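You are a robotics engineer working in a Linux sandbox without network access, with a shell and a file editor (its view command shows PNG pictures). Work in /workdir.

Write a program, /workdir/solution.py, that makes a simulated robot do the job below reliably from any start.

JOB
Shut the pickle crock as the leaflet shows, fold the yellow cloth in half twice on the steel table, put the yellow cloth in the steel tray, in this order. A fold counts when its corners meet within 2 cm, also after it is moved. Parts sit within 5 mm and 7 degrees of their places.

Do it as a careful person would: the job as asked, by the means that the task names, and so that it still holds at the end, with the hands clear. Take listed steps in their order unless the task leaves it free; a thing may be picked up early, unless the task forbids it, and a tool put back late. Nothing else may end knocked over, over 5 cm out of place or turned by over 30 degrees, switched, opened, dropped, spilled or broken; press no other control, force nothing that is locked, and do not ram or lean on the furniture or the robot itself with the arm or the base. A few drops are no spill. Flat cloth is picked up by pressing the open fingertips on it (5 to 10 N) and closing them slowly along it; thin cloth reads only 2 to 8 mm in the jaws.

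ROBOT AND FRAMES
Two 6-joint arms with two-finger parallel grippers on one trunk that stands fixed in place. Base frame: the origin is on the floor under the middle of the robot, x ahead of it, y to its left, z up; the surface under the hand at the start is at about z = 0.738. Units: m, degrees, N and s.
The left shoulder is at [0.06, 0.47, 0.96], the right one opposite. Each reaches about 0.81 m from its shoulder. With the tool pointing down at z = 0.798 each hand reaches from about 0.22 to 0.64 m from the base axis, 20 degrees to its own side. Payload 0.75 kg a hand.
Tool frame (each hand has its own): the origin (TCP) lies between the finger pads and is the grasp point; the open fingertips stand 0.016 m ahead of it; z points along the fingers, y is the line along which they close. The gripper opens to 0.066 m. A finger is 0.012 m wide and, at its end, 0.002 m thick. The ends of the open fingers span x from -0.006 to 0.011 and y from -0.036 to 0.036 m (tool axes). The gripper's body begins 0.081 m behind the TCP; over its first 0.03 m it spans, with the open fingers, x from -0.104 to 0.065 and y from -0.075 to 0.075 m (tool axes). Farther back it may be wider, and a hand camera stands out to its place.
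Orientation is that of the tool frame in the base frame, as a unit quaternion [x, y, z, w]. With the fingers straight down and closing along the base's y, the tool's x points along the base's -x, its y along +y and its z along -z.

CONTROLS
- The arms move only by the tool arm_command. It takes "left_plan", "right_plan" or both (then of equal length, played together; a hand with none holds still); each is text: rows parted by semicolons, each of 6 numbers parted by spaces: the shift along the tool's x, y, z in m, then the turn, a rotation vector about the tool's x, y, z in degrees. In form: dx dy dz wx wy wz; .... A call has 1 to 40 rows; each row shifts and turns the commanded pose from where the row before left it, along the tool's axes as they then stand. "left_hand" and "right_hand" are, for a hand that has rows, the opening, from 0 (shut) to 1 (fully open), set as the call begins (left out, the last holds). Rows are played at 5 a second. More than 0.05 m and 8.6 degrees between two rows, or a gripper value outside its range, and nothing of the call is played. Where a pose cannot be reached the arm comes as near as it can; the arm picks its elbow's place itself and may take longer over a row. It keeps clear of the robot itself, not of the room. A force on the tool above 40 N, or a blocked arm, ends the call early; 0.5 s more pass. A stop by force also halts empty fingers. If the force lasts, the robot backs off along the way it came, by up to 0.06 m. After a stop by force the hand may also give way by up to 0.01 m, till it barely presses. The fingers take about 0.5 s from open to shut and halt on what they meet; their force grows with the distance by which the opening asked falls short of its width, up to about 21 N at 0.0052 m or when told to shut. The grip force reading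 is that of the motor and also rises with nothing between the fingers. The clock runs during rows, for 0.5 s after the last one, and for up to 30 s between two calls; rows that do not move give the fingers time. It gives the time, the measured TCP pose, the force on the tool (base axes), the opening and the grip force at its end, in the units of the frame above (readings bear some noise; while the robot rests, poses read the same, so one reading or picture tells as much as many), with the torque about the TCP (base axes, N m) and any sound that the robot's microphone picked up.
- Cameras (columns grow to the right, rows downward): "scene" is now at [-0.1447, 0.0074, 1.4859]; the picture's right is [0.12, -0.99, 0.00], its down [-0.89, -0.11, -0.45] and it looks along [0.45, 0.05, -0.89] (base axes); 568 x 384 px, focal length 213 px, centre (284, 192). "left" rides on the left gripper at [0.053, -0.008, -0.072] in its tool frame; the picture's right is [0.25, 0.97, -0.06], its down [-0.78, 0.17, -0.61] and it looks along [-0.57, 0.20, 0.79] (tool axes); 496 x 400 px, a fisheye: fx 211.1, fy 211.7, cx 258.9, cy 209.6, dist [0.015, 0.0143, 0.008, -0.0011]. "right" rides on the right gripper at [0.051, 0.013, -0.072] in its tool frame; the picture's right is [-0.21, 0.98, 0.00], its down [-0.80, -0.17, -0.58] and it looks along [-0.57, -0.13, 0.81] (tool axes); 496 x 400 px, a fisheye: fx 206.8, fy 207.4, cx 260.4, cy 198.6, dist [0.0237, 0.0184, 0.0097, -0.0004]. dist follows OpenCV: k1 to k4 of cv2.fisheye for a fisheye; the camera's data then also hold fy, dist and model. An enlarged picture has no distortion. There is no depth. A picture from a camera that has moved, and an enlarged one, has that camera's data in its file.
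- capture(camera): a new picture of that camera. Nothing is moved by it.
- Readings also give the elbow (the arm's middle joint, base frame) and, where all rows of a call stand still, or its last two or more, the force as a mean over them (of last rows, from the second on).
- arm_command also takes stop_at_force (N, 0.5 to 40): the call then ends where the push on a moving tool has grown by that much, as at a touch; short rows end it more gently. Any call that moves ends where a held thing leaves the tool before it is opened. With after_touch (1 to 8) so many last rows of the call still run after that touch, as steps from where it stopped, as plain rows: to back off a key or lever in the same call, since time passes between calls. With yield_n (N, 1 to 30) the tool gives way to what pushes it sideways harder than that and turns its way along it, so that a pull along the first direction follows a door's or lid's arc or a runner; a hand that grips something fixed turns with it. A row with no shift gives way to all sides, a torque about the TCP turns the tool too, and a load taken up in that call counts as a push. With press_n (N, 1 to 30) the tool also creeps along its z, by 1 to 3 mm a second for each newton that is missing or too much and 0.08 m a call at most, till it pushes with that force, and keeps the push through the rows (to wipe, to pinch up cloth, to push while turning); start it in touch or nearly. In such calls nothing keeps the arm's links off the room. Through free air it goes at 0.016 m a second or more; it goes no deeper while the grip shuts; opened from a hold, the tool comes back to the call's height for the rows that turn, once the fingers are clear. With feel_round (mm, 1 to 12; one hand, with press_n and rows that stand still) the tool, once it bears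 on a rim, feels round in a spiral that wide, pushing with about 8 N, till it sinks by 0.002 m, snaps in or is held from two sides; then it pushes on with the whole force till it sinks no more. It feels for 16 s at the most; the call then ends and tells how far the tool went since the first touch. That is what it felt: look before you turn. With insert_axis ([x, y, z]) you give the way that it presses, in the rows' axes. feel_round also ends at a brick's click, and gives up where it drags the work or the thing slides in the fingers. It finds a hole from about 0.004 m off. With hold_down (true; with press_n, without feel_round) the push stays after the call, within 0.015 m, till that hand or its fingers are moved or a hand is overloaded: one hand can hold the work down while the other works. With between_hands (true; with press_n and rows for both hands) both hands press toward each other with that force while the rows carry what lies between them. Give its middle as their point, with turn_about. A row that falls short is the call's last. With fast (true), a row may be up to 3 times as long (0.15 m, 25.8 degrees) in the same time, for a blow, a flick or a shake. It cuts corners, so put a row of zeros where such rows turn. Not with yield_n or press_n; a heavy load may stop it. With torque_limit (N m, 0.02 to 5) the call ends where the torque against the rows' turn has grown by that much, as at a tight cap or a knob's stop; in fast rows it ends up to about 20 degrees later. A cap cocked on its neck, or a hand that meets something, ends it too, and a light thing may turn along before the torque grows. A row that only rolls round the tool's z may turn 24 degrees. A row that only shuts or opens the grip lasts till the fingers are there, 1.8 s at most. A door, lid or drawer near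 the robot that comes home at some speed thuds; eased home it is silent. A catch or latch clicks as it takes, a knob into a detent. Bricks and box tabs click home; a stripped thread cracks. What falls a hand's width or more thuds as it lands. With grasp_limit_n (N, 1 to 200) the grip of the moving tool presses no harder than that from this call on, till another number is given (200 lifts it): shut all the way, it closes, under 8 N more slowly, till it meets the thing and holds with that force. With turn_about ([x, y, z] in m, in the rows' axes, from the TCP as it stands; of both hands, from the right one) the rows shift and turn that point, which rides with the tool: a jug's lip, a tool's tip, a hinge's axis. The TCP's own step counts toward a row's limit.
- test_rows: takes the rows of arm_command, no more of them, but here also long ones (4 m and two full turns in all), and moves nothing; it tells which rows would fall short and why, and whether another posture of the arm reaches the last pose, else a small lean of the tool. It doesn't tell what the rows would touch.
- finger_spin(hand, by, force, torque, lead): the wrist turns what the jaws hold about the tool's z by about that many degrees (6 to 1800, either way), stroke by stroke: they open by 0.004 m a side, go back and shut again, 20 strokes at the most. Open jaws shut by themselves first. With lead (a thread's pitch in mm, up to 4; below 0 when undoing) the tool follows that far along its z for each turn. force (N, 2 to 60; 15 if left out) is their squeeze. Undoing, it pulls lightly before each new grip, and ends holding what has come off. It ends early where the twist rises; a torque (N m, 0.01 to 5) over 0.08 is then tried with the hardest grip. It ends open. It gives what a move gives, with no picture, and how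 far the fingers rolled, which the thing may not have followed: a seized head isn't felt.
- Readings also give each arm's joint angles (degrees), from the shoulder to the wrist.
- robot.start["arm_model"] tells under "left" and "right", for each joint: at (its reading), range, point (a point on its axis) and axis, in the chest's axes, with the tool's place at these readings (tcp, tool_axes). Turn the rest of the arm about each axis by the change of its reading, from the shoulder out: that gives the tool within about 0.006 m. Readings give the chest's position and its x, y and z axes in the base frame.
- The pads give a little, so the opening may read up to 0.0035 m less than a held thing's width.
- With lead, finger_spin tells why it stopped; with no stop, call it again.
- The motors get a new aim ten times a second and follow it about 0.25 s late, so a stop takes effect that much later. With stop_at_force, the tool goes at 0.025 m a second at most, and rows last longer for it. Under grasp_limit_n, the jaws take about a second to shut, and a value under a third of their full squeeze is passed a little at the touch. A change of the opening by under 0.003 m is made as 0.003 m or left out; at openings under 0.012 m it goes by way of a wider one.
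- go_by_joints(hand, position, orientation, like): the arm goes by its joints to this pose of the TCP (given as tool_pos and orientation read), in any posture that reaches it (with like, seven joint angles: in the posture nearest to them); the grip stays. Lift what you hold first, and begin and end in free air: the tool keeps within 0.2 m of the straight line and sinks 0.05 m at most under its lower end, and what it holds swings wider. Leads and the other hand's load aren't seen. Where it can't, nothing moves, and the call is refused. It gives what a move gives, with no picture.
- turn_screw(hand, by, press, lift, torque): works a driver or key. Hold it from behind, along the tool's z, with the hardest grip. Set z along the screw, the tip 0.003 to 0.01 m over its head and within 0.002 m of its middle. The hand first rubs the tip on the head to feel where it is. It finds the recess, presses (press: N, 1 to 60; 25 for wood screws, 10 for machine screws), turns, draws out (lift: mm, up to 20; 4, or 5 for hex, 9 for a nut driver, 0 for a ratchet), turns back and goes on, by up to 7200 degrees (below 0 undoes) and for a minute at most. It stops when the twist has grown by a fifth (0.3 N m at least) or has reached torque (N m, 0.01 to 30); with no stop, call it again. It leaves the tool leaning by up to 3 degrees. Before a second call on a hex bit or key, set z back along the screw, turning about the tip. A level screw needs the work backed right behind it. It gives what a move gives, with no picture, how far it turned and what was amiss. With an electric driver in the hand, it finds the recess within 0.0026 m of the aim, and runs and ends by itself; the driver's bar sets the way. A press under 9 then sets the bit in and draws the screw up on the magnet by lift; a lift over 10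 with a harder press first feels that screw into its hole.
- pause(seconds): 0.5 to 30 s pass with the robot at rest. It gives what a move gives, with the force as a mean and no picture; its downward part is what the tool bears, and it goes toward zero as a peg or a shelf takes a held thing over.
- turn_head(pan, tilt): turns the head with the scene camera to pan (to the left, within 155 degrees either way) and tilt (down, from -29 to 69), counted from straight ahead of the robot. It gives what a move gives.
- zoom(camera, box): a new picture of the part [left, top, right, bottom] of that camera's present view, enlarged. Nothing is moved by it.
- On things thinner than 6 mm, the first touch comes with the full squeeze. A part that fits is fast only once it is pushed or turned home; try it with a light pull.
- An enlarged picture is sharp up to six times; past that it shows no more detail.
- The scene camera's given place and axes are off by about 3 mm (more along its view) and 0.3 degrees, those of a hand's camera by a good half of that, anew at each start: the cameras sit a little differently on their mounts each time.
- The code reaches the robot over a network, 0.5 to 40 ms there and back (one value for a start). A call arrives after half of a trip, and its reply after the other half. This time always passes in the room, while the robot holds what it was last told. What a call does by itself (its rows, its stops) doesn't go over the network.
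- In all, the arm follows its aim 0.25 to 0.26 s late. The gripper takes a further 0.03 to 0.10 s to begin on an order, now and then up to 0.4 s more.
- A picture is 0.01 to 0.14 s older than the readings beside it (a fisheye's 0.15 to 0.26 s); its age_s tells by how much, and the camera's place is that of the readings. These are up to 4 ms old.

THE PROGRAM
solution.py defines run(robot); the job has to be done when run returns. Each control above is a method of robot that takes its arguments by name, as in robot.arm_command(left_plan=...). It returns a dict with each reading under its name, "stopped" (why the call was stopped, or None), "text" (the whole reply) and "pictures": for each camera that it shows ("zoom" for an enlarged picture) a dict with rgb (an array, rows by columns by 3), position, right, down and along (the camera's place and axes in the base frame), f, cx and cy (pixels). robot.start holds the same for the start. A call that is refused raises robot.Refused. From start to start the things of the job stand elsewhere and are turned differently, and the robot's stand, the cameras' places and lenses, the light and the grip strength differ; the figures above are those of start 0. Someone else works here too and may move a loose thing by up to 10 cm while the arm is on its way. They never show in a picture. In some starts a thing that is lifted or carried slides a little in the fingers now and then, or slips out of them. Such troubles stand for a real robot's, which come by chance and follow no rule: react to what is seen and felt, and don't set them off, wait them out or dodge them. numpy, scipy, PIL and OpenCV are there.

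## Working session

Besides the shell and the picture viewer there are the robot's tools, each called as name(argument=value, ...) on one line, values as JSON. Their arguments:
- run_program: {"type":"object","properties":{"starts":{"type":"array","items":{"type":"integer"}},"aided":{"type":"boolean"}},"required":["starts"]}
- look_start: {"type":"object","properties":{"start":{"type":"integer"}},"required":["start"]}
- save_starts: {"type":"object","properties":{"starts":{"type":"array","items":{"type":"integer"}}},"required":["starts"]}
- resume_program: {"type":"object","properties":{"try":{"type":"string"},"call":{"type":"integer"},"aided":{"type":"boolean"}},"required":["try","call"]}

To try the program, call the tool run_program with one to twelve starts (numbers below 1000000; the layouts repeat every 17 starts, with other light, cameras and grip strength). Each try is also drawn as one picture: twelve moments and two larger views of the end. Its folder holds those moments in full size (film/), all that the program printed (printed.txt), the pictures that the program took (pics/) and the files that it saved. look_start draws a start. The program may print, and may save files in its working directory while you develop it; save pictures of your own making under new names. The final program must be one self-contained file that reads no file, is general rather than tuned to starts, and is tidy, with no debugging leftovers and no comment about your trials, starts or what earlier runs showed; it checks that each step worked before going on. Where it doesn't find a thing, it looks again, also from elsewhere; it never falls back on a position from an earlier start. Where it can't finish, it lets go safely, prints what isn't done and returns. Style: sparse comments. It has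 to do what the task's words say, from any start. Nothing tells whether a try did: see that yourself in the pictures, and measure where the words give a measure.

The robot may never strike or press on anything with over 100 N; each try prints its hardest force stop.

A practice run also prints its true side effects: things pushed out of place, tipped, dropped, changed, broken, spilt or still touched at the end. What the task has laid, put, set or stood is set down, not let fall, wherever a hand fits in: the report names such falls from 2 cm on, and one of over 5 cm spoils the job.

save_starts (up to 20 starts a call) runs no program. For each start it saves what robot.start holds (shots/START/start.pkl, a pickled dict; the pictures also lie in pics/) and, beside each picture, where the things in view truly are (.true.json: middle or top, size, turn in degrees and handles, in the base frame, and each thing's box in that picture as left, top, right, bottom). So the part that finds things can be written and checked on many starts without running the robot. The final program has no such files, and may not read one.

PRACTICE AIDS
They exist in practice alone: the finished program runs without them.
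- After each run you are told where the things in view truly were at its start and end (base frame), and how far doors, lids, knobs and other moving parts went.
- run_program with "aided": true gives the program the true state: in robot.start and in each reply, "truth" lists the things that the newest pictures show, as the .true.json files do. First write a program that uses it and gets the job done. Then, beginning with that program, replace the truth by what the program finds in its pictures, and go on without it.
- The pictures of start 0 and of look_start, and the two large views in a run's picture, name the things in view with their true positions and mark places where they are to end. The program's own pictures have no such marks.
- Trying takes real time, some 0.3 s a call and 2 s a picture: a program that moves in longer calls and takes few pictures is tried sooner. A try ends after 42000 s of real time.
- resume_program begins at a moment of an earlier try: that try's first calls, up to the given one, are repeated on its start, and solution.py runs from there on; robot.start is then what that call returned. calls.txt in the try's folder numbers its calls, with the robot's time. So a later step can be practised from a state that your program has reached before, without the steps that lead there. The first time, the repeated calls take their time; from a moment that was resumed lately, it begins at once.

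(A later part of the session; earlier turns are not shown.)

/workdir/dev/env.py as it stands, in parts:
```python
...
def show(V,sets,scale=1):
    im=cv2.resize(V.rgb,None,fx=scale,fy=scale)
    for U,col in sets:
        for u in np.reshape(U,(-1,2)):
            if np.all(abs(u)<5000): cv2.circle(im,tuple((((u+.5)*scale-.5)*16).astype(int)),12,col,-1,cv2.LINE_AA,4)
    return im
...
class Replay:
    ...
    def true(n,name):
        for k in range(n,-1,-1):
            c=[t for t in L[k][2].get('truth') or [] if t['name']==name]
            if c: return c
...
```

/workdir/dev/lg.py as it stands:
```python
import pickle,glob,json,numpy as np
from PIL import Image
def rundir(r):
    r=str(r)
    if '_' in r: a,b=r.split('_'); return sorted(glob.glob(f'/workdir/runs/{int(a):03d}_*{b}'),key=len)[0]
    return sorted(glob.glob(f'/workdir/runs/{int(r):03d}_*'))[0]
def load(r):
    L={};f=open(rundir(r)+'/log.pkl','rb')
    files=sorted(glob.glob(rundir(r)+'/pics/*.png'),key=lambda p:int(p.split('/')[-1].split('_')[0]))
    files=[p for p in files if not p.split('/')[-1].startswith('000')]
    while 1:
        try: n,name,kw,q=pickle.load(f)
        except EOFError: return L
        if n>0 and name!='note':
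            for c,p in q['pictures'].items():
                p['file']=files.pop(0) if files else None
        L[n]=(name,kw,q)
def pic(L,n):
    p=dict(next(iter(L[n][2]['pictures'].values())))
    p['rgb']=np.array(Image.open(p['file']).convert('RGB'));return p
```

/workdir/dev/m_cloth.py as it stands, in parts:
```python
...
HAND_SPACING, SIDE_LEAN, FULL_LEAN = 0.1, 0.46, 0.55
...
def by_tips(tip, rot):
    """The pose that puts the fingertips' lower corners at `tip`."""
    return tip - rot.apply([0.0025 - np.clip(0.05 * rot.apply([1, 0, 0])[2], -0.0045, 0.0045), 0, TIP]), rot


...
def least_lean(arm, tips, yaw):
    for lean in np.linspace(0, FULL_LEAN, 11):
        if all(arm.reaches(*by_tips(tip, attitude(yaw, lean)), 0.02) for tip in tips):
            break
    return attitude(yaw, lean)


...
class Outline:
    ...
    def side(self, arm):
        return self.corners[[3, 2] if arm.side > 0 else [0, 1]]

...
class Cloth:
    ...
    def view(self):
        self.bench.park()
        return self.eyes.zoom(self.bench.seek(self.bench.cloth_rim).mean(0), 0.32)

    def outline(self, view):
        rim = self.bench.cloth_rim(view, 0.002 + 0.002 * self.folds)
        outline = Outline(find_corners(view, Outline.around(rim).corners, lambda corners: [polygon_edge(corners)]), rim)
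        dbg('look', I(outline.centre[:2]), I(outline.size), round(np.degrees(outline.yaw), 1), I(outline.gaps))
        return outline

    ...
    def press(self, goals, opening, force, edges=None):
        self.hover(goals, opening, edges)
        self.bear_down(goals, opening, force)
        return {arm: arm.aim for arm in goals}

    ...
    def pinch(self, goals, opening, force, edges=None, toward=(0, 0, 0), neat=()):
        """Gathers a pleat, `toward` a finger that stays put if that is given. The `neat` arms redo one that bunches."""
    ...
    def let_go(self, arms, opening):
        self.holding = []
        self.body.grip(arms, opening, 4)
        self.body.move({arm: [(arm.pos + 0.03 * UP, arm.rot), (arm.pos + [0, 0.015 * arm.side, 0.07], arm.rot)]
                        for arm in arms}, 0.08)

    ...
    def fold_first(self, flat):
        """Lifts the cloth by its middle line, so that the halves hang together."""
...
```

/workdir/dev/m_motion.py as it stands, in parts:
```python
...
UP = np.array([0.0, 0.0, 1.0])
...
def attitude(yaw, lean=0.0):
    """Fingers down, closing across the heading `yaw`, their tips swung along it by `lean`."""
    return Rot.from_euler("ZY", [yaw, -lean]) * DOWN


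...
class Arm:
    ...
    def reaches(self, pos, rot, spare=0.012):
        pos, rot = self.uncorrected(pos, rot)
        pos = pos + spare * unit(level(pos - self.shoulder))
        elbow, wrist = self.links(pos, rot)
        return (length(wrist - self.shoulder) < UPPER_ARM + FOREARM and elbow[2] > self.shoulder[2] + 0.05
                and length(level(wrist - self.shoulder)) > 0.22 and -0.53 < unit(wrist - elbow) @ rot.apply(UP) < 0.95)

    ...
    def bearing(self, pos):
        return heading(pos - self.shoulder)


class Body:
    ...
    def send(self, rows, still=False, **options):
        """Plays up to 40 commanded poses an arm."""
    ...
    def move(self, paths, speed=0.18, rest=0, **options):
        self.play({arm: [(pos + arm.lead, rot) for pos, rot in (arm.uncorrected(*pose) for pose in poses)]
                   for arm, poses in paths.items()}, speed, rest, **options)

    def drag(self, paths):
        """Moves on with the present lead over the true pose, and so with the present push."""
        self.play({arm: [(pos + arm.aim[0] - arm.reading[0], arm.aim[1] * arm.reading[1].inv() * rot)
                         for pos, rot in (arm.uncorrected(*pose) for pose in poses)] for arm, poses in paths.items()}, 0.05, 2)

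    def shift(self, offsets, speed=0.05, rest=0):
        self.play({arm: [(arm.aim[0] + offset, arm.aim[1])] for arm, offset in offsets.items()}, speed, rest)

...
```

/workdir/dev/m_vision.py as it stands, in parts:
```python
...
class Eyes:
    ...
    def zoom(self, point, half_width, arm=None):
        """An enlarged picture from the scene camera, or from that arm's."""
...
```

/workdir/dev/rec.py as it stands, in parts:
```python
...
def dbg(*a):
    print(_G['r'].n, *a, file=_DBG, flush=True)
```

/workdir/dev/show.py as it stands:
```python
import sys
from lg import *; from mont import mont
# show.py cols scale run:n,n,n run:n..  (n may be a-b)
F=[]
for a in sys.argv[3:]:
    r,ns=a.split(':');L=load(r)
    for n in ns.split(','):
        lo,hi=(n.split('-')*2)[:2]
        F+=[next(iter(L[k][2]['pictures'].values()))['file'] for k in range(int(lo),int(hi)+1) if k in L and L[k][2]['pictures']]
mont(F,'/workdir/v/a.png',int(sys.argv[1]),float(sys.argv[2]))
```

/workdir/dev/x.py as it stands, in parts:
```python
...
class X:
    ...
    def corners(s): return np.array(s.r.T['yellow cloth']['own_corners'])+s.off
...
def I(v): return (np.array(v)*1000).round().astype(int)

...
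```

run_program(starts=[6,23], aided=true)

```text
start 6: the program ran to its end; ended at 65 s after 59 calls; force stops 0; side effects: drying cloth is still touched; picture: runs/130_start6/film.png
truly, at the start (base frame, m): wooden disc middle [0.354, 0.387, 0.771], turned -78.0 degrees; stone ring middle [0.524, 0.215, 0.76], turned -93.0 degrees; stone ring middle [0.597, 0.224, 0.76], turned -164.0 degrees; crock lid middle [0.369, 0.231, 0.772], turned -84.0 degrees; yellow cloth middle [0.543, -0.055, 0.744], its own corners [[0.38, 0.129, 0.744], [0.412, -0.267, 0.748], [0.709, -0.239, 0.744], [0.676, 0.15, 0.744]], 100% lying open; steel table top [0.655, -0.031, 0.743], turned -84.0 degrees; cloth tray top [0.577, -0.367, 0.747], turned -89.0 degrees; crock work board middle [0.468, 0.287, 0.747], turned -84.0 degrees; pickle crock middle [0.566, 0.339, 0.801], turned -84.0 degrees
truly, at the end (base frame, m): wooden disc middle [0.354, 0.387, 0.771], turned -78.0 degrees; stone ring middle [0.524, 0.215, 0.76], turned -93.0 degrees; stone ring middle [0.597, 0.224, 0.76], turned -164.0 degrees; crock lid middle [0.369, 0.231, 0.772], turned -84.0 degrees; yellow cloth middle [0.552, -0.054, 0.85], its own corners [[0.555, 0.136, 0.793], [0.553, -0.247, 0.776], [0.56, -0.246, 0.775], [0.6, 0.108, 0.811]], 19% lying open; steel table top [0.655, -0.031, 0.743], turned -84.0 degrees; cloth tray top [0.577, -0.367, 0.747], turned -89.0 degrees; steel tray middle [0.577, -0.367, 0.754], turned -89.0 degrees; pickle crock leaflet middle [0.754, -0.099, 0.876], turned -67.0 degrees; crock work board middle [0.468, 0.287, 0.747], turned -84.0 degrees; pickle crock middle [0.566, 0.339, 0.801], turned -84.0 degrees

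start 23: the program ran to its end; ended at 73 s after 64 calls; force stops 0; side effects: drying cloth is still touched; picture: runs/130_start23/film.png
truly, at the start (base frame, m): wooden disc middle [0.354, 0.387, 0.771], turned -78.0 degrees; stone ring middle [0.524, 0.215, 0.76], turned -93.0 degrees; stone ring middle [0.597, 0.224, 0.76], turned -164.0 degrees; crock lid middle [0.369, 0.231, 0.772], turned -84.0 degrees; yellow cloth middle [0.543, -0.055, 0.744], its own corners [[0.38, 0.129, 0.744], [0.412, -0.267, 0.748], [0.709, -0.239, 0.744], [0.676, 0.15, 0.744]], 100% lying open; steel table top [0.655, -0.031, 0.743], turned -84.0 degrees; cloth tray top [0.577, -0.367, 0.747], turned -89.0 degrees; crock work board middle [0.468, 0.287, 0.747], turned -84.0 degrees
truly, at the end (base frame, m): wooden disc middle [0.354, 0.387, 0.771], turned -78.0 degrees; stone ring middle [0.524, 0.215, 0.76], turned -93.0 degrees; stone ring middle [0.597, 0.224, 0.76], turned -164.0 degrees; crock lid middle [0.369, 0.231, 0.772], turned -84.0 degrees; yellow cloth middle [0.542, -0.054, 0.855], its own corners [[0.521, 0.135, 0.793], [0.539, -0.248, 0.779], [0.545, -0.247, 0.778], [0.522, 0.127, 0.792]], 12% lying open; steel table top [0.655, -0.031, 0.743], turned -84.0 degrees; cloth tray top [0.577, -0.367, 0.747], turned -89.0 degrees; steel tray middle [0.577, -0.367, 0.754], turned -89.0 degrees; pickle crock leaflet middle [0.793, -0.096, 0.876], turned -76.0 degrees; crock work board middle [0.468, 0.287, 0.747], turned -84.0 degrees; pickle crock middle [0.566, 0.339, 0.801], turned -84.0 degrees
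```

```bash
cd /workdir/dev; cat > pics.sh <<'E'
# pics.sh cols scale RUN starts...  (pictures logged with dbg('pic'))
c=$1; s=$2; r=$3; shift 3; A=""
for k in "$@"; do A="$A ${r}_start$k:$(grep ' pic' ../runs/${r}_start$k/dbg.txt | cut -d' ' -f1 | paste -sd,)"; done
python show.py $c $s $A
E
sh pics.sh 7 0.5 130 6 23
```

```text
(no output)
```

View /workdir/v/a.png

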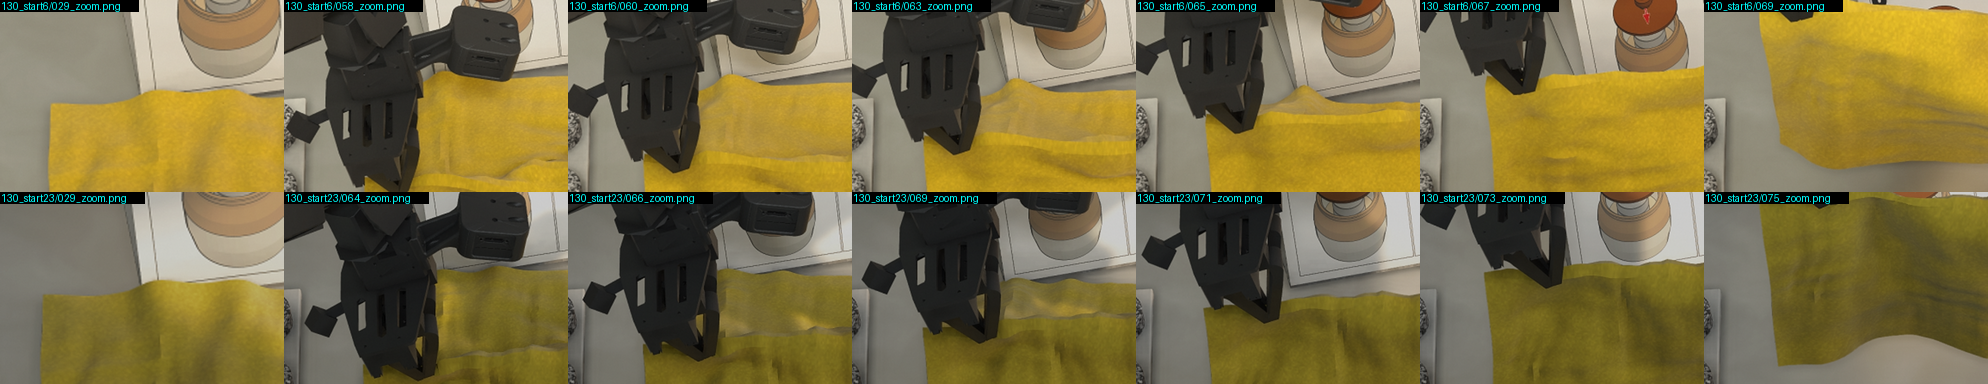

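```bash
cd /workdir/dev; cat > t51.py <<'E'
def leaf(x,tag):
    x.B.eyes.zoom(np.array([.7,-.1,.85]),.5);t=x.r.T.get('pickle crock leaflet');dbg('leaf',tag,t and (I(t['centre']),t.get('yaw'),t.get('turn')))
def main(x):
    c=x.c;flat=c.outline(c.view());E=x.B.eyes;v=x.var
    at=flat.corners[2]-.07*flat.aside
    leaf(x,'start')
    if v in(5,6):
        a=x.b.left;tip=at-(.07 if v==5 else .04)*flat.ahead
        rot=attitude(a.bearing(tip),FULL_LEAN)
        c.press({a:by_tips(tip,rot)},.004,7)
        x.b.drag({a:[by_tips(tip-.03*flat.ahead,rot)]})
        c.let_go([a],.004)
        flat=c.outline(c.view());dbg('pic');leaf(x,'drawn')
    goals={}
    for arm in c.arms:
        tip=flat.side(arm).mean(0)-.028*arm.side*flat.aside+(0.0032+0.0006*arm.side)*flat.ahead
        goals[arm]=by_tips(tip,least_lean(arm,[tip,tip+.1*UP],flat.yaw-arm.side*np.pi/2))
    c.pinch(goals,.042,11)
    def jerk(d,**k): x.b.send({a:[(a.aim[0]+d,a.aim[1])]*2 for a in goals},**k)
    if v==0: jerk(-.05*flat.ahead,fast=True)
    if v==1: jerk(-.03*flat.ahead)
    if v==2: jerk(.12*UP,fast=True)
    if v==3: x.b.shift({a:.12*UP for a in goals},.24)
    if v==4: x.b.shift({a:.05*flat.aside-.01*flat.ahead for a in goals},.1)
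    if v==7: x.b.shift({a:-.04*flat.ahead for a in goals},.05)
    E.zoom(at-[.04,0,0],.14);dbg('pic')
    x.b.move({a:[(p+.185*UP,r)] for a,(p,r) in goals.items()},.1,2)
    E.zoom(at-[.04,0,0],.25);dbg('pic');leaf(x,'end')
E
./mk t51.py
```

```text
(no output)
```

run_program(starts=[6,23,40,57,74,91,108,125], aided=true)

```text
start 6: the program ran to its end; ended at 66 s after 53 calls; force stops 0; side effects: drying cloth is still touched; picture: runs/131_start6/film.png
truly, at the start (base frame, m): wooden disc middle [0.354, 0.387, 0.771], turned -78.0 degrees; stone ring middle [0.524, 0.215, 0.76], turned -93.0 degrees; stone ring middle [0.597, 0.224, 0.76], turned -164.0 degrees; crock lid middle [0.369, 0.231, 0.772], turned -84.0 degrees; yellow cloth middle [0.543, -0.055, 0.744], its own corners [[0.38, 0.129, 0.744], [0.412, -0.267, 0.748], [0.709, -0.239, 0.744], [0.676, 0.15, 0.744]], 100% lying open; steel table top [0.655, -0.031, 0.743], turned -84.0 degrees; cloth tray top [0.577, -0.367, 0.747], turned -89.0 degrees; crock work board middle [0.468, 0.287, 0.747], turned -84.0 degrees; pickle crock middle [0.566, 0.339, 0.801], turned -84.0 degrees
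truly, at the end (base frame, m): wooden disc middle [0.354, 0.387, 0.771], turned -78.0 degrees; stone ring middle [0.524, 0.215, 0.76], turned -93.0 degrees; stone ring middle [0.597, 0.224, 0.76], turned -164.0 degrees; crock lid middle [0.369, 0.231, 0.772], turned -84.0 degrees; yellow cloth middle [0.542, -0.056, 0.855], its own corners [[0.521, 0.141, 0.792], [0.544, -0.254, 0.794], [0.553, -0.253, 0.792], [0.539, 0.131, 0.795]], 12% lying open; steel table top [0.655, -0.031, 0.743], turned -84.0 degrees; cloth tray top [0.577, -0.367, 0.747], turned -89.0 degrees; steel tray middle [0.577, -0.367, 0.754], turned -89.0 degrees; pickle crock leaflet middle [0.776, -0.093, 0.876], turned -72.0 degrees; crock work board middle [0.468, 0.287, 0.747], turned -84.0 degrees; pickle crock middle [0.566, 0.339, 0.801], turned -84.0 degrees

start 23: the program ran to its end; ended at 69 s after 55 calls; force stops 0; side effects: drying cloth is still touched; picture: runs/131_start23/film.png
truly, at the start (base frame, m): wooden disc middle [0.354, 0.387, 0.771], turned -78.0 degrees; stone ring middle [0.524, 0.215, 0.76], turned -93.0 degrees; stone ring middle [0.597, 0.224, 0.76], turned -164.0 degrees; crock lid middle [0.369, 0.231, 0.772], turned -84.0 degrees; yellow cloth middle [0.543, -0.055, 0.744], its own corners [[0.38, 0.129, 0.744], [0.412, -0.267, 0.748], [0.709, -0.239, 0.744], [0.676, 0.15, 0.744]], 100% lying open; steel table top [0.655, -0.031, 0.743], turned -84.0 degrees; cloth tray top [0.577, -0.367, 0.747], turned -89.0 degrees; crock work board middle [0.468, 0.287, 0.747], turned -84.0 degrees
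truly, at the end (base frame, m): wooden disc middle [0.354, 0.387, 0.771], turned -78.0 degrees; stone ring middle [0.524, 0.215, 0.76], turned -93.0 degrees; stone ring middle [0.597, 0.224, 0.76], turned -164.0 degrees; crock lid middle [0.369, 0.231, 0.772], turned -84.0 degrees; yellow cloth middle [0.539, -0.055, 0.856], its own corners [[0.533, 0.141, 0.792], [0.551, -0.252, 0.785], [0.562, -0.251, 0.785], [0.534, 0.137, 0.798]], 12% lying open; steel table top [0.655, -0.031, 0.743], turned -84.0 degrees; cloth tray top [0.577, -0.367, 0.747], turned -89.0 degrees; steel tray middle [0.577, -0.367, 0.754], turned -89.0 degrees; crock work board middle [0.468, 0.287, 0.747], turned -84.0 degrees; pickle crock leaflet middle [0.783, -0.095, 0.876], turned -74.0 degrees; pickle crock middle [0.566, 0.339, 0.801], turned -84.0 degrees

start 40: the program ran to its end; ended at 72 s after 60 calls; force stops 0; side effects: drying cloth is still touched; picture: runs/131_start40/film.png
truly, at the start (base frame, m): wooden disc middle [0.354, 0.387, 0.771], turned -78.0 degrees; stone ring middle [0.524, 0.215, 0.76], turned -93.0 degrees; stone ring middle [0.597, 0.224, 0.76], turned -164.0 degrees; crock lid middle [0.369, 0.231, 0.772], turned -84.0 degrees; yellow cloth middle [0.543, -0.055, 0.744], its own corners [[0.38, 0.129, 0.744], [0.412, -0.267, 0.748], [0.709, -0.239, 0.744], [0.676, 0.15, 0.744]], 100% lying open; steel table top [0.655, -0.031, 0.743], turned -84.0 degrees; cloth tray top [0.577, -0.367, 0.747], turned -89.0 degrees; crock work board middle [0.468, 0.287, 0.747], turned -84.0 degrees; pickle crock middle [0.566, 0.339, 0.801], turned -84.0 degrees
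truly, at the end (base frame, m): wooden disc middle [0.354, 0.387, 0.771], turned -78.0 degrees; stone ring middle [0.524, 0.215, 0.76], turned -93.0 degrees; stone ring middle [0.597, 0.224, 0.76], turned -164.0 degrees; crock lid middle [0.369, 0.231, 0.772], turned -84.0 degrees; yellow cloth middle [0.551, -0.056, 0.847], its own corners [[0.543, 0.14, 0.776], [0.556, -0.256, 0.782], [0.564, -0.253, 0.78], [0.612, 0.129, 0.806]], 25% lying open; steel table top [0.655, -0.031, 0.743], turned -84.0 degrees; cloth tray top [0.577, -0.367, 0.747], turned -89.0 degrees; steel tray middle [0.577, -0.367, 0.754], turned -89.0 degrees; pickle crock leaflet middle [0.759, -0.092, 0.876], turned -68.0 degrees; crock work board middle [0.468, 0.287, 0.747], turned -84.0 degrees; pickle crock middle [0.566, 0.339, 0.801], turned -84.0 degrees

start 57: the program ran to its end; ended at 64 s after 55 calls; force stops 0; side effects: drying cloth is still touched; picture: runs/131_start57/film.png
truly, at the start (base frame, m): wooden disc middle [0.354, 0.387, 0.771], turned -78.0 degrees; stone ring middle [0.524, 0.215, 0.76], turned -93.0 degrees; stone ring middle [0.597, 0.225, 0.76], turned -164.0 degrees; crock lid middle [0.369, 0.231, 0.772], turned -84.0 degrees; yellow cloth middle [0.543, -0.055, 0.744], its own corners [[0.38, 0.129, 0.744], [0.412, -0.267, 0.748], [0.709, -0.238, 0.744], [0.676, 0.15, 0.744]], 100% lying open; steel table top [0.655, -0.031, 0.743], turned -84.0 degrees; cloth tray top [0.577, -0.367, 0.747], turned -89.0 degrees; pickle crock middle [0.566, 0.339, 0.801], turned -84.0 degrees; crock work board middle [0.468, 0.288, 0.747], turned -84.0 degrees; steel tray middle [0.577, -0.367, 0.754], turned -89.0 degrees
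truly, at the end (base frame, m): wooden disc middle [0.354, 0.387, 0.771], turned -78.0 degrees; stone ring middle [0.524, 0.215, 0.76], turned -93.0 degrees; stone ring middle [0.597, 0.225, 0.76], turned -164.0 degrees; crock lid middle [0.369, 0.231, 0.772], turned -84.0 degrees; yellow cloth middle [0.545, -0.054, 0.85], its own corners [[0.539, 0.143, 0.791], [0.555, -0.25, 0.779], [0.563, -0.249, 0.778], [0.54, 0.133, 0.794]], 11% lying open; steel table top [0.655, -0.031, 0.743], turned -84.0 degrees; cloth tray top [0.577, -0.367, 0.747], turned -89.0 degrees; steel tray middle [0.577, -0.367, 0.754], turned -89.0 degrees; pickle crock leaflet middle [0.741, -0.088, 0.876], turned -66.0 degrees; crock work board middle [0.468, 0.288, 0.747], turned -84.0 degrees; pickle crock middle [0.566, 0.339, 0.801], turned -84.0 degrees

start 74: the program ran to its end; ended at 72 s after 58 calls; force stops 0; side effects: drying cloth is still touched; picture: runs/131_start74/film.png
truly, at the start (base frame, m): wooden disc middle [0.354, 0.387, 0.771], turned -78.0 degrees; stone ring middle [0.524, 0.215, 0.76], turned -93.0 degrees; stone ring middle [0.597, 0.224, 0.76], turned -164.0 degrees; crock lid middle [0.369, 0.231, 0.772], turned -84.0 degrees; yellow cloth middle [0.543, -0.055, 0.744], its own corners [[0.38, 0.129, 0.744], [0.412, -0.267, 0.748], [0.709, -0.239, 0.744], [0.676, 0.15, 0.744]], 100% lying open; steel table top [0.655, -0.031, 0.743], turned -84.0 degrees; cloth tray top [0.577, -0.367, 0.747], turned -89.0 degrees; crock work board middle [0.468, 0.287, 0.747], turned -84.0 degrees; pickle crock middle [0.566, 0.339, 0.801], turned -84.0 degrees
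truly, at the end (base frame, m): wooden disc middle [0.354, 0.387, 0.771], turned -78.0 degrees; stone ring middle [0.524, 0.215, 0.76], turned -93.0 degrees; stone ring middle [0.597, 0.224, 0.76], turned -164.0 degrees; crock lid middle [0.369, 0.231, 0.772], turned -84.0 degrees; yellow cloth middle [0.543, -0.053, 0.852], its own corners [[0.54, 0.146, 0.795], [0.546, -0.25, 0.779], [0.555, -0.249, 0.778], [0.552, 0.139, 0.799]], 12% lying open; steel table top [0.655, -0.031, 0.743], turned -84.0 degrees; cloth tray top [0.577, -0.367, 0.747], turned -89.0 degrees; steel tray middle [0.577, -0.367, 0.754], turned -89.0 degrees; crock work board middle [0.468, 0.287, 0.747], turned -84.0 degrees; pickle crock middle [0.566, 0.339, 0.801], turned -84.0 degrees; pickle crock leaflet middle [0.785, -0.09, 0.876], turned -75.0 degrees

start 91: the program ran to its end; ended at 86 s after 61 calls; force stops 0; side effects: drying cloth is still touched; picture: runs/131_start91/film.png
truly, at the start (base frame, m): wooden disc middle [0.354, 0.387, 0.771], turned -78.0 degrees; stone ring middle [0.524, 0.215, 0.76], turned -93.0 degrees; stone ring middle [0.597, 0.224, 0.76], turned -164.0 degrees; crock lid middle [0.369, 0.231, 0.772], turned -84.0 degrees; yellow cloth middle [0.543, -0.055, 0.744], its own corners [[0.38, 0.129, 0.744], [0.412, -0.267, 0.748], [0.709, -0.239, 0.744], [0.676, 0.15, 0.744]], 100% lying open; steel table top [0.655, -0.031, 0.743], turned -84.0 degrees; cloth tray top [0.577, -0.367, 0.747], turned -89.0 degrees; crock work board middle [0.468, 0.287, 0.747], turned -84.0 degrees; pickle crock middle [0.566, 0.339, 0.801], turned -84.0 degrees
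truly, at the end (base frame, m): wooden disc middle [0.354, 0.387, 0.771], turned -78.0 degrees; stone ring middle [0.524, 0.215, 0.76], turned -93.0 degrees; stone ring middle [0.597, 0.224, 0.76], turned -164.0 degrees; crock lid middle [0.369, 0.231, 0.772], turned -84.0 degrees; yellow cloth middle [0.552, -0.054, 0.857], its own corners [[0.527, 0.142, 0.792], [0.545, -0.253, 0.792], [0.552, -0.247, 0.789], [0.609, 0.124, 0.817]], 23% lying open; steel table top [0.655, -0.031, 0.743], turned -84.0 degrees; cloth tray top [0.577, -0.367, 0.747], turned -89.0 degrees; steel tray middle [0.577, -0.367, 0.754], turned -89.0 degrees; pickle crock leaflet middle [0.756, -0.092, 0.876], turned -67.0 degrees; crock work board middle [0.468, 0.287, 0.747], turned -84.0 degrees; pickle crock middle [0.566, 0.339, 0.801], turned -84.0 degrees

start 108: the program ran to its end; ended at 60 s after 52 calls; force stops 0; side effects: drying cloth is still touched; picture: runs/131_start108/film.png
truly, at the start (base frame, m): wooden disc middle [0.354, 0.387, 0.771], turned -78.0 degrees; stone ring middle [0.524, 0.215, 0.76], turned -93.0 degrees; stone ring middle [0.597, 0.224, 0.76], turned -164.0 degrees; crock lid middle [0.369, 0.231, 0.772], turned -84.0 degrees; yellow cloth middle [0.543, -0.055, 0.744], its own corners [[0.38, 0.129, 0.744], [0.412, -0.267, 0.748], [0.709, -0.239, 0.744], [0.676, 0.15, 0.744]], 100% lying open; steel table top [0.655, -0.031, 0.743], turned -84.0 degrees; cloth tray top [0.577, -0.367, 0.747], turned -89.0 degrees; crock work board middle [0.468, 0.287, 0.747], turned -84.0 degrees; pickle crock middle [0.566, 0.339, 0.801], turned -84.0 degrees
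truly, at the end (base frame, m): wooden disc middle [0.354, 0.387, 0.771], turned -78.0 degrees; stone ring middle [0.524, 0.215, 0.76], turned -93.0 degrees; stone ring middle [0.597, 0.224, 0.76], turned -164.0 degrees; crock lid middle [0.369, 0.231, 0.772], turned -84.0 degrees; yellow cloth middle [0.541, -0.055, 0.864], its own corners [[0.533, 0.14, 0.796], [0.55, -0.254, 0.802], [0.568, -0.252, 0.801], [0.538, 0.134, 0.802]], 12% lying open; steel table top [0.655, -0.031, 0.743], turned -84.0 degrees; cloth tray top [0.577, -0.367, 0.747], turned -89.0 degrees; steel tray middle [0.577, -0.367, 0.754], turned -89.0 degrees; pickle crock leaflet middle [0.77, -0.092, 0.876], turned -70.0 degrees; crock work board middle [0.468, 0.287, 0.747], turned -84.0 degrees; pickle crock middle [0.566, 0.339, 0.801], turned -84.0 degrees

start 125: the program ran to its end; ended at 66 s after 56 calls; force stops 0; side effects: drying cloth is still touched; picture: runs/131_start125/film.png
truly, at the start (base frame, m): wooden disc middle [0.354, 0.387, 0.771], turned -78.0 degrees; stone ring middle [0.524, 0.215, 0.76], turned -93.0 degrees; stone ring middle [0.597, 0.225, 0.76], turned -164.0 degrees; crock lid middle [0.369, 0.231, 0.772], turned -84.0 degrees; yellow cloth middle [0.543, -0.055, 0.744], its own corners [[0.38, 0.129, 0.744], [0.412, -0.267, 0.748], [0.709, -0.238, 0.744], [0.676, 0.15, 0.744]], 100% lying open; steel table top [0.655, -0.031, 0.743], turned -84.0 degrees; cloth tray top [0.577, -0.367, 0.747], turned -89.0 degrees; crock work board middle [0.468, 0.288, 0.747], turned -84.0 degrees; pickle crock middle [0.566, 0.339, 0.801], turned -84.0 degrees
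truly, at the end (base frame, m): wooden disc middle [0.354, 0.387, 0.771], turned -78.0 degrees; stone ring middle [0.524, 0.215, 0.76], turned -93.0 degrees; stone ring middle [0.597, 0.225, 0.76], turned -164.0 degrees; crock lid middle [0.369, 0.231, 0.772], turned -84.0 degrees; yellow cloth middle [0.542, -0.058, 0.856], its own corners [[0.522, 0.137, 0.789], [0.553, -0.256, 0.799], [0.561, -0.255, 0.798], [0.548, 0.129, 0.794]], 13% lying open; steel table top [0.655, -0.031, 0.743], turned -84.0 degrees; cloth tray top [0.577, -0.367, 0.747], turned -89.0 degrees; steel tray middle [0.577, -0.367, 0.754], turned -89.0 degrees; pickle crock leaflet middle [0.775, -0.093, 0.876], turned -71.0 degrees; crock work board middle [0.468, 0.288, 0.747], turned -84.0 degrees; pickle crock middle [0.566, 0.339, 0.801], turned -84.0 degrees
```

```bash
cd /workdir/dev; grep leaf ../runs/131_*/dbg.txt | cut -d/ -f3- | cut -c1-100; python - <<'E'
import glob,json
seen={}
for f in sorted(glob.glob('/workdir/shots/*/pics/*.true.json')):
    s=int(f.split('/')[3])
    T=json.load(open(f))
    T=T if isinstance(T,list) else T.get('things',[])
    for t in T:
        if 'leaflet' in t['name'] and s%17 not in seen: seen[s%17]=t
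print(sorted(seen)); print(next(iter(seen.values())))
E
```

```text
131_start108/dbg.txt:26 leaf start (array([807, -94, 876]), -79.0, None)
131_start108/dbg.txt:52 leaf end (array([770, -92, 876]), -70.0, None)
131_start125/dbg.txt:26 leaf start (array([807, -94, 876]), -79.0, None)
131_start125/dbg.txt:56 leaf end (array([775, -93, 876]), -71.0, None)
131_start23/dbg.txt:26 leaf start (array([807, -94, 876]), -79.0, None)
131_start23/dbg.txt:55 leaf end (array([783, -95, 876]), -74.0, None)
131_start40/dbg.txt:26 leaf start (array([807, -94, 876]), -79.0, None)
131_start40/dbg.txt:60 leaf end (array([759, -92, 876]), -68.0, None)
131_start57/dbg.txt:26 leaf start (array([807, -94, 876]), -79.0, None)
131_start57/dbg.txt:55 leaf end (array([741, -88, 876]), -66.0, None)
131_start6/dbg.txt:26 leaf start (array([807, -94, 876]), -79.0, None)
131_start6/dbg.txt:53 leaf end (array([776, -93, 876]), -72.0, None)
131_start74/dbg.txt:26 leaf start (array([807, -94, 876]), -79.0, None)
131_start74/dbg.txt:58 leaf end (array([785, -90, 876]), -75.0, None)
131_start91/dbg.txt:26 leaf start (array([807, -94, 876]), -79.0, None)
131_start91/dbg.txt:61 leaf end (array([756, -92, 876]), -67.0, None)
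[2, 5, 9, 14, 15]
{'name': 'pickle crock leaflet', 'centre': [0.743, -0.065, 0.866], 'size': [0.42, 0.193, 0.265], 'yaw': -84.0, 'tilt': 0, 'foot_top_z': [0.733, 0.999], 'box': [54, 223, 181, 384]}
```

```bash
cd /workdir/dev
cut -c1-300 ids.py | head -5; sh pics.sh 8 0.42 131 6 23 40 57 74 91 108 125
```

```text
_IDS={(212.6, 211.1): 0, (218.8, 213.1): 1, (237.4, 204.5): 2, (285.2, 228.5): 3, (249.6, 200.6): 4, (219.1, 212.1): 5, (224.1, 206.2): 6, (217.5, 202.3): 7, (244.3, 221.4): 8, (272.9, 214.4): 9, (219.2, 219.7): 10, (247.1, 206.8): 11, (278.4, 215.3): 12, (256.5, 208.7): 13, (217.7, 211.1): 14, (244
def _sid(robot):
    p=robot.start["pictures"]; return _IDS.get((p["scene"]["f"],p["left"]["f"]),0)
```

View /workdir/v/a.png

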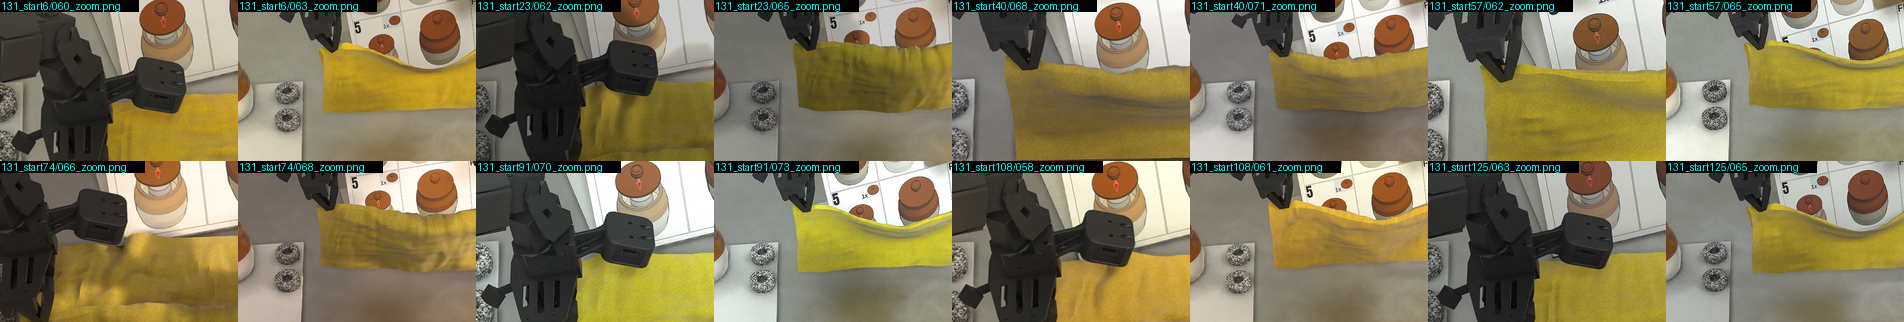

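```bash
cd /workdir/dev; cat > t51.py <<'E'
def leaf(x,tag):
    x.B.eyes.zoom(np.array([.7,-.1,.85]),.5);t=x.r.T.get('pickle crock leaflet');dbg('leaf',tag,t and (807-I(t['centre'])[0],t.get('yaw')))
def main(x):
    c=x.c;flat=c.outline(c.view());E=x.B.eyes;v=x.var
    at=flat.corners[2]-.07*flat.aside
    if v in(2,4):
        a=x.b.left;tip=at-(.08 if v==2 else .04)*flat.ahead
        rot=attitude(a.bearing(tip),FULL_LEAN)
        c.press({a:by_tips(tip,rot)},.004,7)
        for k in range(3):
            x.b.shift({a:-.012*flat.ahead},.005);leaf(x,k)
        c.let_go([a],.004)
        flat=c.outline(c.view());dbg('pic');leaf(x,'drawn')
    goals={}
    for arm in c.arms:
        tip=flat.side(arm).mean(0)-.028*arm.side*flat.aside+(0.0032+0.0006*arm.side)*flat.ahead
        goals[arm]=by_tips(tip,least_lean(arm,[tip,tip+.1*UP],flat.yaw-arm.side*np.pi/2))
    c.pinch(goals,.042,11);leaf(x,'pinched')
    for k in range(3):
        if v==0: x.b.shift({a:-.014*flat.ahead for a in goals},.012)
        if v==1: x.b.shift({a:.033*UP for a in goals},.012)
        if v==3: x.b.shift({a:-.01*flat.ahead for a in goals},.003)
        if v in(0,1,3): leaf(x,k)
    x.b.move({a:[(p+.185*UP,r)] for a,(p,r) in goals.items()},.1,2)
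    E.zoom(at-[.04,0,0],.25);dbg('pic');leaf(x,'end')
E
./mk t51.py
```

```text
(no output)
```

run_program(starts=[6,23,40,57,74], aided=true)

```text
start 6: the program ran to its end; ended at 70 s after 59 calls; force stops 0; side effects: drying cloth is still touched; picture: runs/132_start6/film.png
truly, at the start (base frame, m): wooden disc middle [0.354, 0.387, 0.771], turned -78.0 degrees; stone ring middle [0.524, 0.215, 0.76], turned -93.0 degrees; stone ring middle [0.597, 0.224, 0.76], turned -164.0 degrees; crock lid middle [0.369, 0.231, 0.772], turned -84.0 degrees; yellow cloth middle [0.543, -0.055, 0.744], its own corners [[0.38, 0.129, 0.744], [0.412, -0.267, 0.748], [0.709, -0.239, 0.744], [0.676, 0.15, 0.744]], 100% lying open; steel table top [0.655, -0.031, 0.743], turned -84.0 degrees; cloth tray top [0.577, -0.367, 0.747], turned -89.0 degrees; crock work board middle [0.468, 0.287, 0.747], turned -84.0 degrees; pickle crock middle [0.566, 0.339, 0.801], turned -84.0 degrees
truly, at the end (base frame, m): wooden disc middle [0.354, 0.387, 0.771], turned -78.0 degrees; stone ring middle [0.524, 0.215, 0.76], turned -93.0 degrees; stone ring middle [0.597, 0.224, 0.76], turned -164.0 degrees; crock lid middle [0.369, 0.231, 0.772], turned -84.0 degrees; yellow cloth middle [0.551, -0.055, 0.856], its own corners [[0.541, 0.139, 0.791], [0.553, -0.252, 0.793], [0.56, -0.249, 0.792], [0.604, 0.115, 0.814]], 23% lying open; steel table top [0.655, -0.031, 0.743], turned -84.0 degrees; cloth tray top [0.577, -0.367, 0.747], turned -89.0 degrees; steel tray middle [0.577, -0.367, 0.754], turned -89.0 degrees; pickle crock leaflet middle [0.755, -0.095, 0.876], turned -67.0 degrees; crock work board middle [0.468, 0.287, 0.747], turned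 -84.0 degrees; pickle crock middle [0.566, 0.339, 0.801], turned -84.0 degrees

start 23: the program ran to its end; ended at 73 s after 58 calls; force stops 0; side effects: drying cloth is still touched; picture: runs/132_start23/film.png
truly, at the start (base frame, m): wooden disc middle [0.354, 0.387, 0.771], turned -78.0 degrees; stone ring middle [0.524, 0.215, 0.76], turned -93.0 degrees; stone ring middle [0.597, 0.224, 0.76], turned -164.0 degrees; crock lid middle [0.369, 0.231, 0.772], turned -84.0 degrees; yellow cloth middle [0.543, -0.055, 0.744], its own corners [[0.38, 0.129, 0.744], [0.412, -0.267, 0.748], [0.709, -0.239, 0.744], [0.676, 0.15, 0.744]], 100% lying open; steel table top [0.655, -0.031, 0.743], turned -84.0 degrees; cloth tray top [0.577, -0.367, 0.747], turned -89.0 degrees; crock work board middle [0.468, 0.287, 0.747], turned -84.0 degrees
truly, at the end (base frame, m): wooden disc middle [0.354, 0.387, 0.771], turned -78.0 degrees; stone ring middle [0.524, 0.215, 0.76], turned -93.0 degrees; stone ring middle [0.597, 0.224, 0.76], turned -164.0 degrees; crock lid middle [0.369, 0.231, 0.772], turned -84.0 degrees; yellow cloth middle [0.55, -0.057, 0.847], its own corners [[0.542, 0.137, 0.775], [0.556, -0.256, 0.781], [0.569, -0.254, 0.78], [0.617, 0.128, 0.809]], 23% lying open; steel table top [0.655, -0.031, 0.743], turned -84.0 degrees; cloth tray top [0.577, -0.367, 0.747], turned -89.0 degrees; steel tray middle [0.577, -0.367, 0.754], turned -89.0 degrees; pickle crock leaflet middle [0.758, -0.097, 0.876], turned -68.0 degrees; crock work board middle [0.468, 0.287, 0.747], turned -84.0 degrees; pickle crock middle [0.566, 0.339, 0.801], turned -84.0 degrees

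start 40: the program ran to its end; ended at 102 s after 76 calls; force stops 0; side effects: drying cloth is still touched; picture: runs/132_start40/film.png
truly, at the start (base frame, m): wooden disc middle [0.354, 0.387, 0.771], turned -78.0 degrees; stone ring middle [0.524, 0.215, 0.76], turned -93.0 degrees; stone ring middle [0.597, 0.224, 0.76], turned -164.0 degrees; crock lid middle [0.369, 0.231, 0.772], turned -84.0 degrees; yellow cloth middle [0.543, -0.055, 0.744], its own corners [[0.38, 0.129, 0.744], [0.412, -0.267, 0.748], [0.709, -0.239, 0.744], [0.676, 0.15, 0.744]], 100% lying open; steel table top [0.655, -0.031, 0.743], turned -84.0 degrees; cloth tray top [0.577, -0.367, 0.747], turned -89.0 degrees; crock work board middle [0.468, 0.287, 0.747], turned -84.0 degrees; pickle crock middle [0.566, 0.339, 0.801], turned -84.0 degrees
truly, at the end (base frame, m): wooden disc middle [0.354, 0.387, 0.771], turned -78.0 degrees; stone ring middle [0.524, 0.215, 0.76], turned -93.0 degrees; stone ring middle [0.597, 0.224, 0.76], turned -164.0 degrees; crock lid middle [0.369, 0.231, 0.772], turned -84.0 degrees; yellow cloth middle [0.54, -0.05, 0.854], its own corners [[0.527, 0.15, 0.795], [0.561, -0.245, 0.778], [0.572, -0.242, 0.778], [0.599, 0.13, 0.826]], 22% lying open; steel table top [0.655, -0.031, 0.743], turned -84.0 degrees; cloth tray top [0.577, -0.367, 0.747], turned -89.0 degrees; steel tray middle [0.577, -0.367, 0.754], turned -89.0 degrees; pickle crock leaflet middle [0.741, -0.09, 0.876], turned -65.0 degrees; crock work board middle [0.468, 0.287, 0.747], turned -84.0 degrees; pickle crock middle [0.566, 0.339, 0.801], turned -84.0 degrees

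start 57: the program ran to its end; ended at 74 s after 55 calls; force stops 0; side effects: drying cloth is still touched; picture: runs/132_start57/film.png
truly, at the start (base frame, m): wooden disc middle [0.354, 0.387, 0.771], turned -78.0 degrees; stone ring middle [0.524, 0.215, 0.76], turned -93.0 degrees; stone ring middle [0.597, 0.225, 0.76], turned -164.0 degrees; crock lid middle [0.369, 0.231, 0.772], turned -84.0 degrees; yellow cloth middle [0.543, -0.055, 0.744], its own corners [[0.38, 0.129, 0.744], [0.412, -0.267, 0.748], [0.709, -0.238, 0.744], [0.676, 0.15, 0.744]], 100% lying open; steel table top [0.655, -0.031, 0.743], turned -84.0 degrees; cloth tray top [0.577, -0.367, 0.747], turned -89.0 degrees; pickle crock middle [0.566, 0.339, 0.801], turned -84.0 degrees; crock work board middle [0.468, 0.288, 0.747], turned -84.0 degrees; steel tray middle [0.577, -0.367, 0.754], turned -89.0 degrees
truly, at the end (base frame, m): wooden disc middle [0.354, 0.387, 0.771], turned -78.0 degrees; stone ring middle [0.524, 0.215, 0.76], turned -93.0 degrees; stone ring middle [0.597, 0.225, 0.76], turned -164.0 degrees; crock lid middle [0.369, 0.231, 0.772], turned -84.0 degrees; yellow cloth middle [0.551, -0.054, 0.856], its own corners [[0.517, 0.142, 0.791], [0.557, -0.25, 0.792], [0.562, -0.248, 0.791], [0.6, 0.111, 0.809]], 23% lying open; steel table top [0.655, -0.031, 0.743], turned -84.0 degrees; cloth tray top [0.577, -0.367, 0.747], turned -89.0 degrees; steel tray middle [0.577, -0.367, 0.754], turned -89.0 degrees; pickle crock leaflet middle [0.754, -0.096, 0.876], turned -67.0 degrees; crock work board middle [0.468, 0.288, 0.747], turned -84.0 degrees; pickle crock middle [0.566, 0.339, 0.801], turned -84.0 degrees

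start 74: the program ran to its end; ended at 100 s after 75 calls; force stops 0; side effects: drying cloth is still touched; picture: runs/132_start74/film.png
truly, at the start (base frame, m): wooden disc middle [0.354, 0.387, 0.771], turned -78.0 degrees; stone ring middle [0.524, 0.215, 0.76], turned -93.0 degrees; stone ring middle [0.597, 0.224, 0.76], turned -164.0 degrees; crock lid middle [0.369, 0.231, 0.772], turned -84.0 degrees; yellow cloth middle [0.543, -0.055, 0.744], its own corners [[0.38, 0.129, 0.744], [0.412, -0.267, 0.748], [0.709, -0.239, 0.744], [0.676, 0.15, 0.744]], 100% lying open; steel table top [0.655, -0.031, 0.743], turned -84.0 degrees; cloth tray top [0.577, -0.367, 0.747], turned -89.0 degrees; crock work board middle [0.468, 0.287, 0.747], turned -84.0 degrees; pickle crock middle [0.566, 0.339, 0.801], turned -84.0 degrees
truly, at the end (base frame, m): wooden disc middle [0.354, 0.387, 0.771], turned -78.0 degrees; stone ring middle [0.524, 0.215, 0.76], turned -93.0 degrees; stone ring middle [0.597, 0.224, 0.76], turned -164.0 degrees; crock lid middle [0.369, 0.231, 0.772], turned -84.0 degrees; yellow cloth middle [0.537, -0.048, 0.861], its own corners [[0.536, 0.152, 0.817], [0.547, -0.242, 0.787], [0.56, -0.245, 0.786], [0.546, 0.143, 0.806]], 14% lying open; steel table top [0.655, -0.031, 0.743], turned -84.0 degrees; cloth tray top [0.577, -0.367, 0.747], turned -89.0 degrees; steel tray middle [0.577, -0.367, 0.754], turned -89.0 degrees; crock work board middle [0.468, 0.287, 0.747], turned -84.0 degrees; pickle crock middle [0.566, 0.339, 0.801], turned -84.0 degrees; pickle crock leaflet middle [0.794, -0.094, 0.876], turned -76.0 degrees
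```

```bash
cd /workdir/dev; for s in 6 23 40 57 74; do echo $s $(grep "leaf\|<" ../runs/132_start$s/dbg.txt | cut -d' ' -f3-); done
```

```text
6 pinched (np.int64(7), -78.0) 0 (np.int64(14), -76.0) 1 (np.int64(22), -74.0) 2 (np.int64(30), -72.0) end (np.int64(52), -67.0)
23 pinched (np.int64(6), -78.0) 0 (np.int64(9), -77.0) 1 (np.int64(16), -75.0) 2 (np.int64(28), -72.0) end (np.int64(49), -68.0)
40 0 (np.int64(0), -79.0) 1 (np.int64(5), -78.0) 2 (np.int64(11), -77.0) drawn (np.int64(13), -76.0) pinched (np.int64(19), -75.0) end (np.int64(66), -65.0)
57 pinched (np.int64(8), -77.0) 0 (np.int64(12), -76.0) 1 (np.int64(18), -75.0) 2 (np.int64(24), -74.0) end (np.int64(53), -67.0)
74 0 (np.int64(1), -79.0) 1 (np.int64(6), -78.0) 2 (np.int64(12), -76.0) drawn (np.int64(13), -76.0) pinched (np.int64(13), -76.0) end (np.int64(13), -76.0)
```

```bash
cd /workdir/dev; cat > t51.py <<'E'
def leaf(x,tag):
    x.B.eyes.zoom(np.array([.7,-.1,.85]),.5);t=x.r.T.get('pickle crock leaflet');dbg('leaf',tag,I(t['centre'])[:2]-[807,-94],t.get('yaw'))
def main(x):
    c=x.c;flat=c.outline(c.view());E=x.B.eyes;v=x.var
    at=flat.corners[2]-.07*flat.aside
    front,side,back,left=[(25,0,30,0),(25,0,10,40),(18,50,12,40),(15,0,30,0),(40,0,20,40)][v]
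    a=x.b.left;tip=at-front/1e3*flat.ahead+side/1e3*flat.aside
    for lean in np.linspace(0,1.1,23):
        rot=attitude(a.bearing(tip),lean)
        if all(a.reaches(*by_tips(t,rot),.02) for t in (tip,tip-.015*UP,tip+.1*UP)): break
    dbg('leaf lean',lean)
    c.press({a:by_tips(tip,rot)},.004,7);leaf(x,'pressed')
    x.b.drag({a:[by_tips(tip-back/1e3*flat.ahead+left/1e3*flat.aside,rot)]})
    c.let_go([a],.004)
    flat=c.outline(c.view());dbg('pic');E.zoom(at,.08);dbg('pic');leaf(x,'drawn')
    c.fold_first(flat)
    c.view();dbg('pic');leaf(x,'end')
E
./mk t51.py
```

```text
(no output)
```

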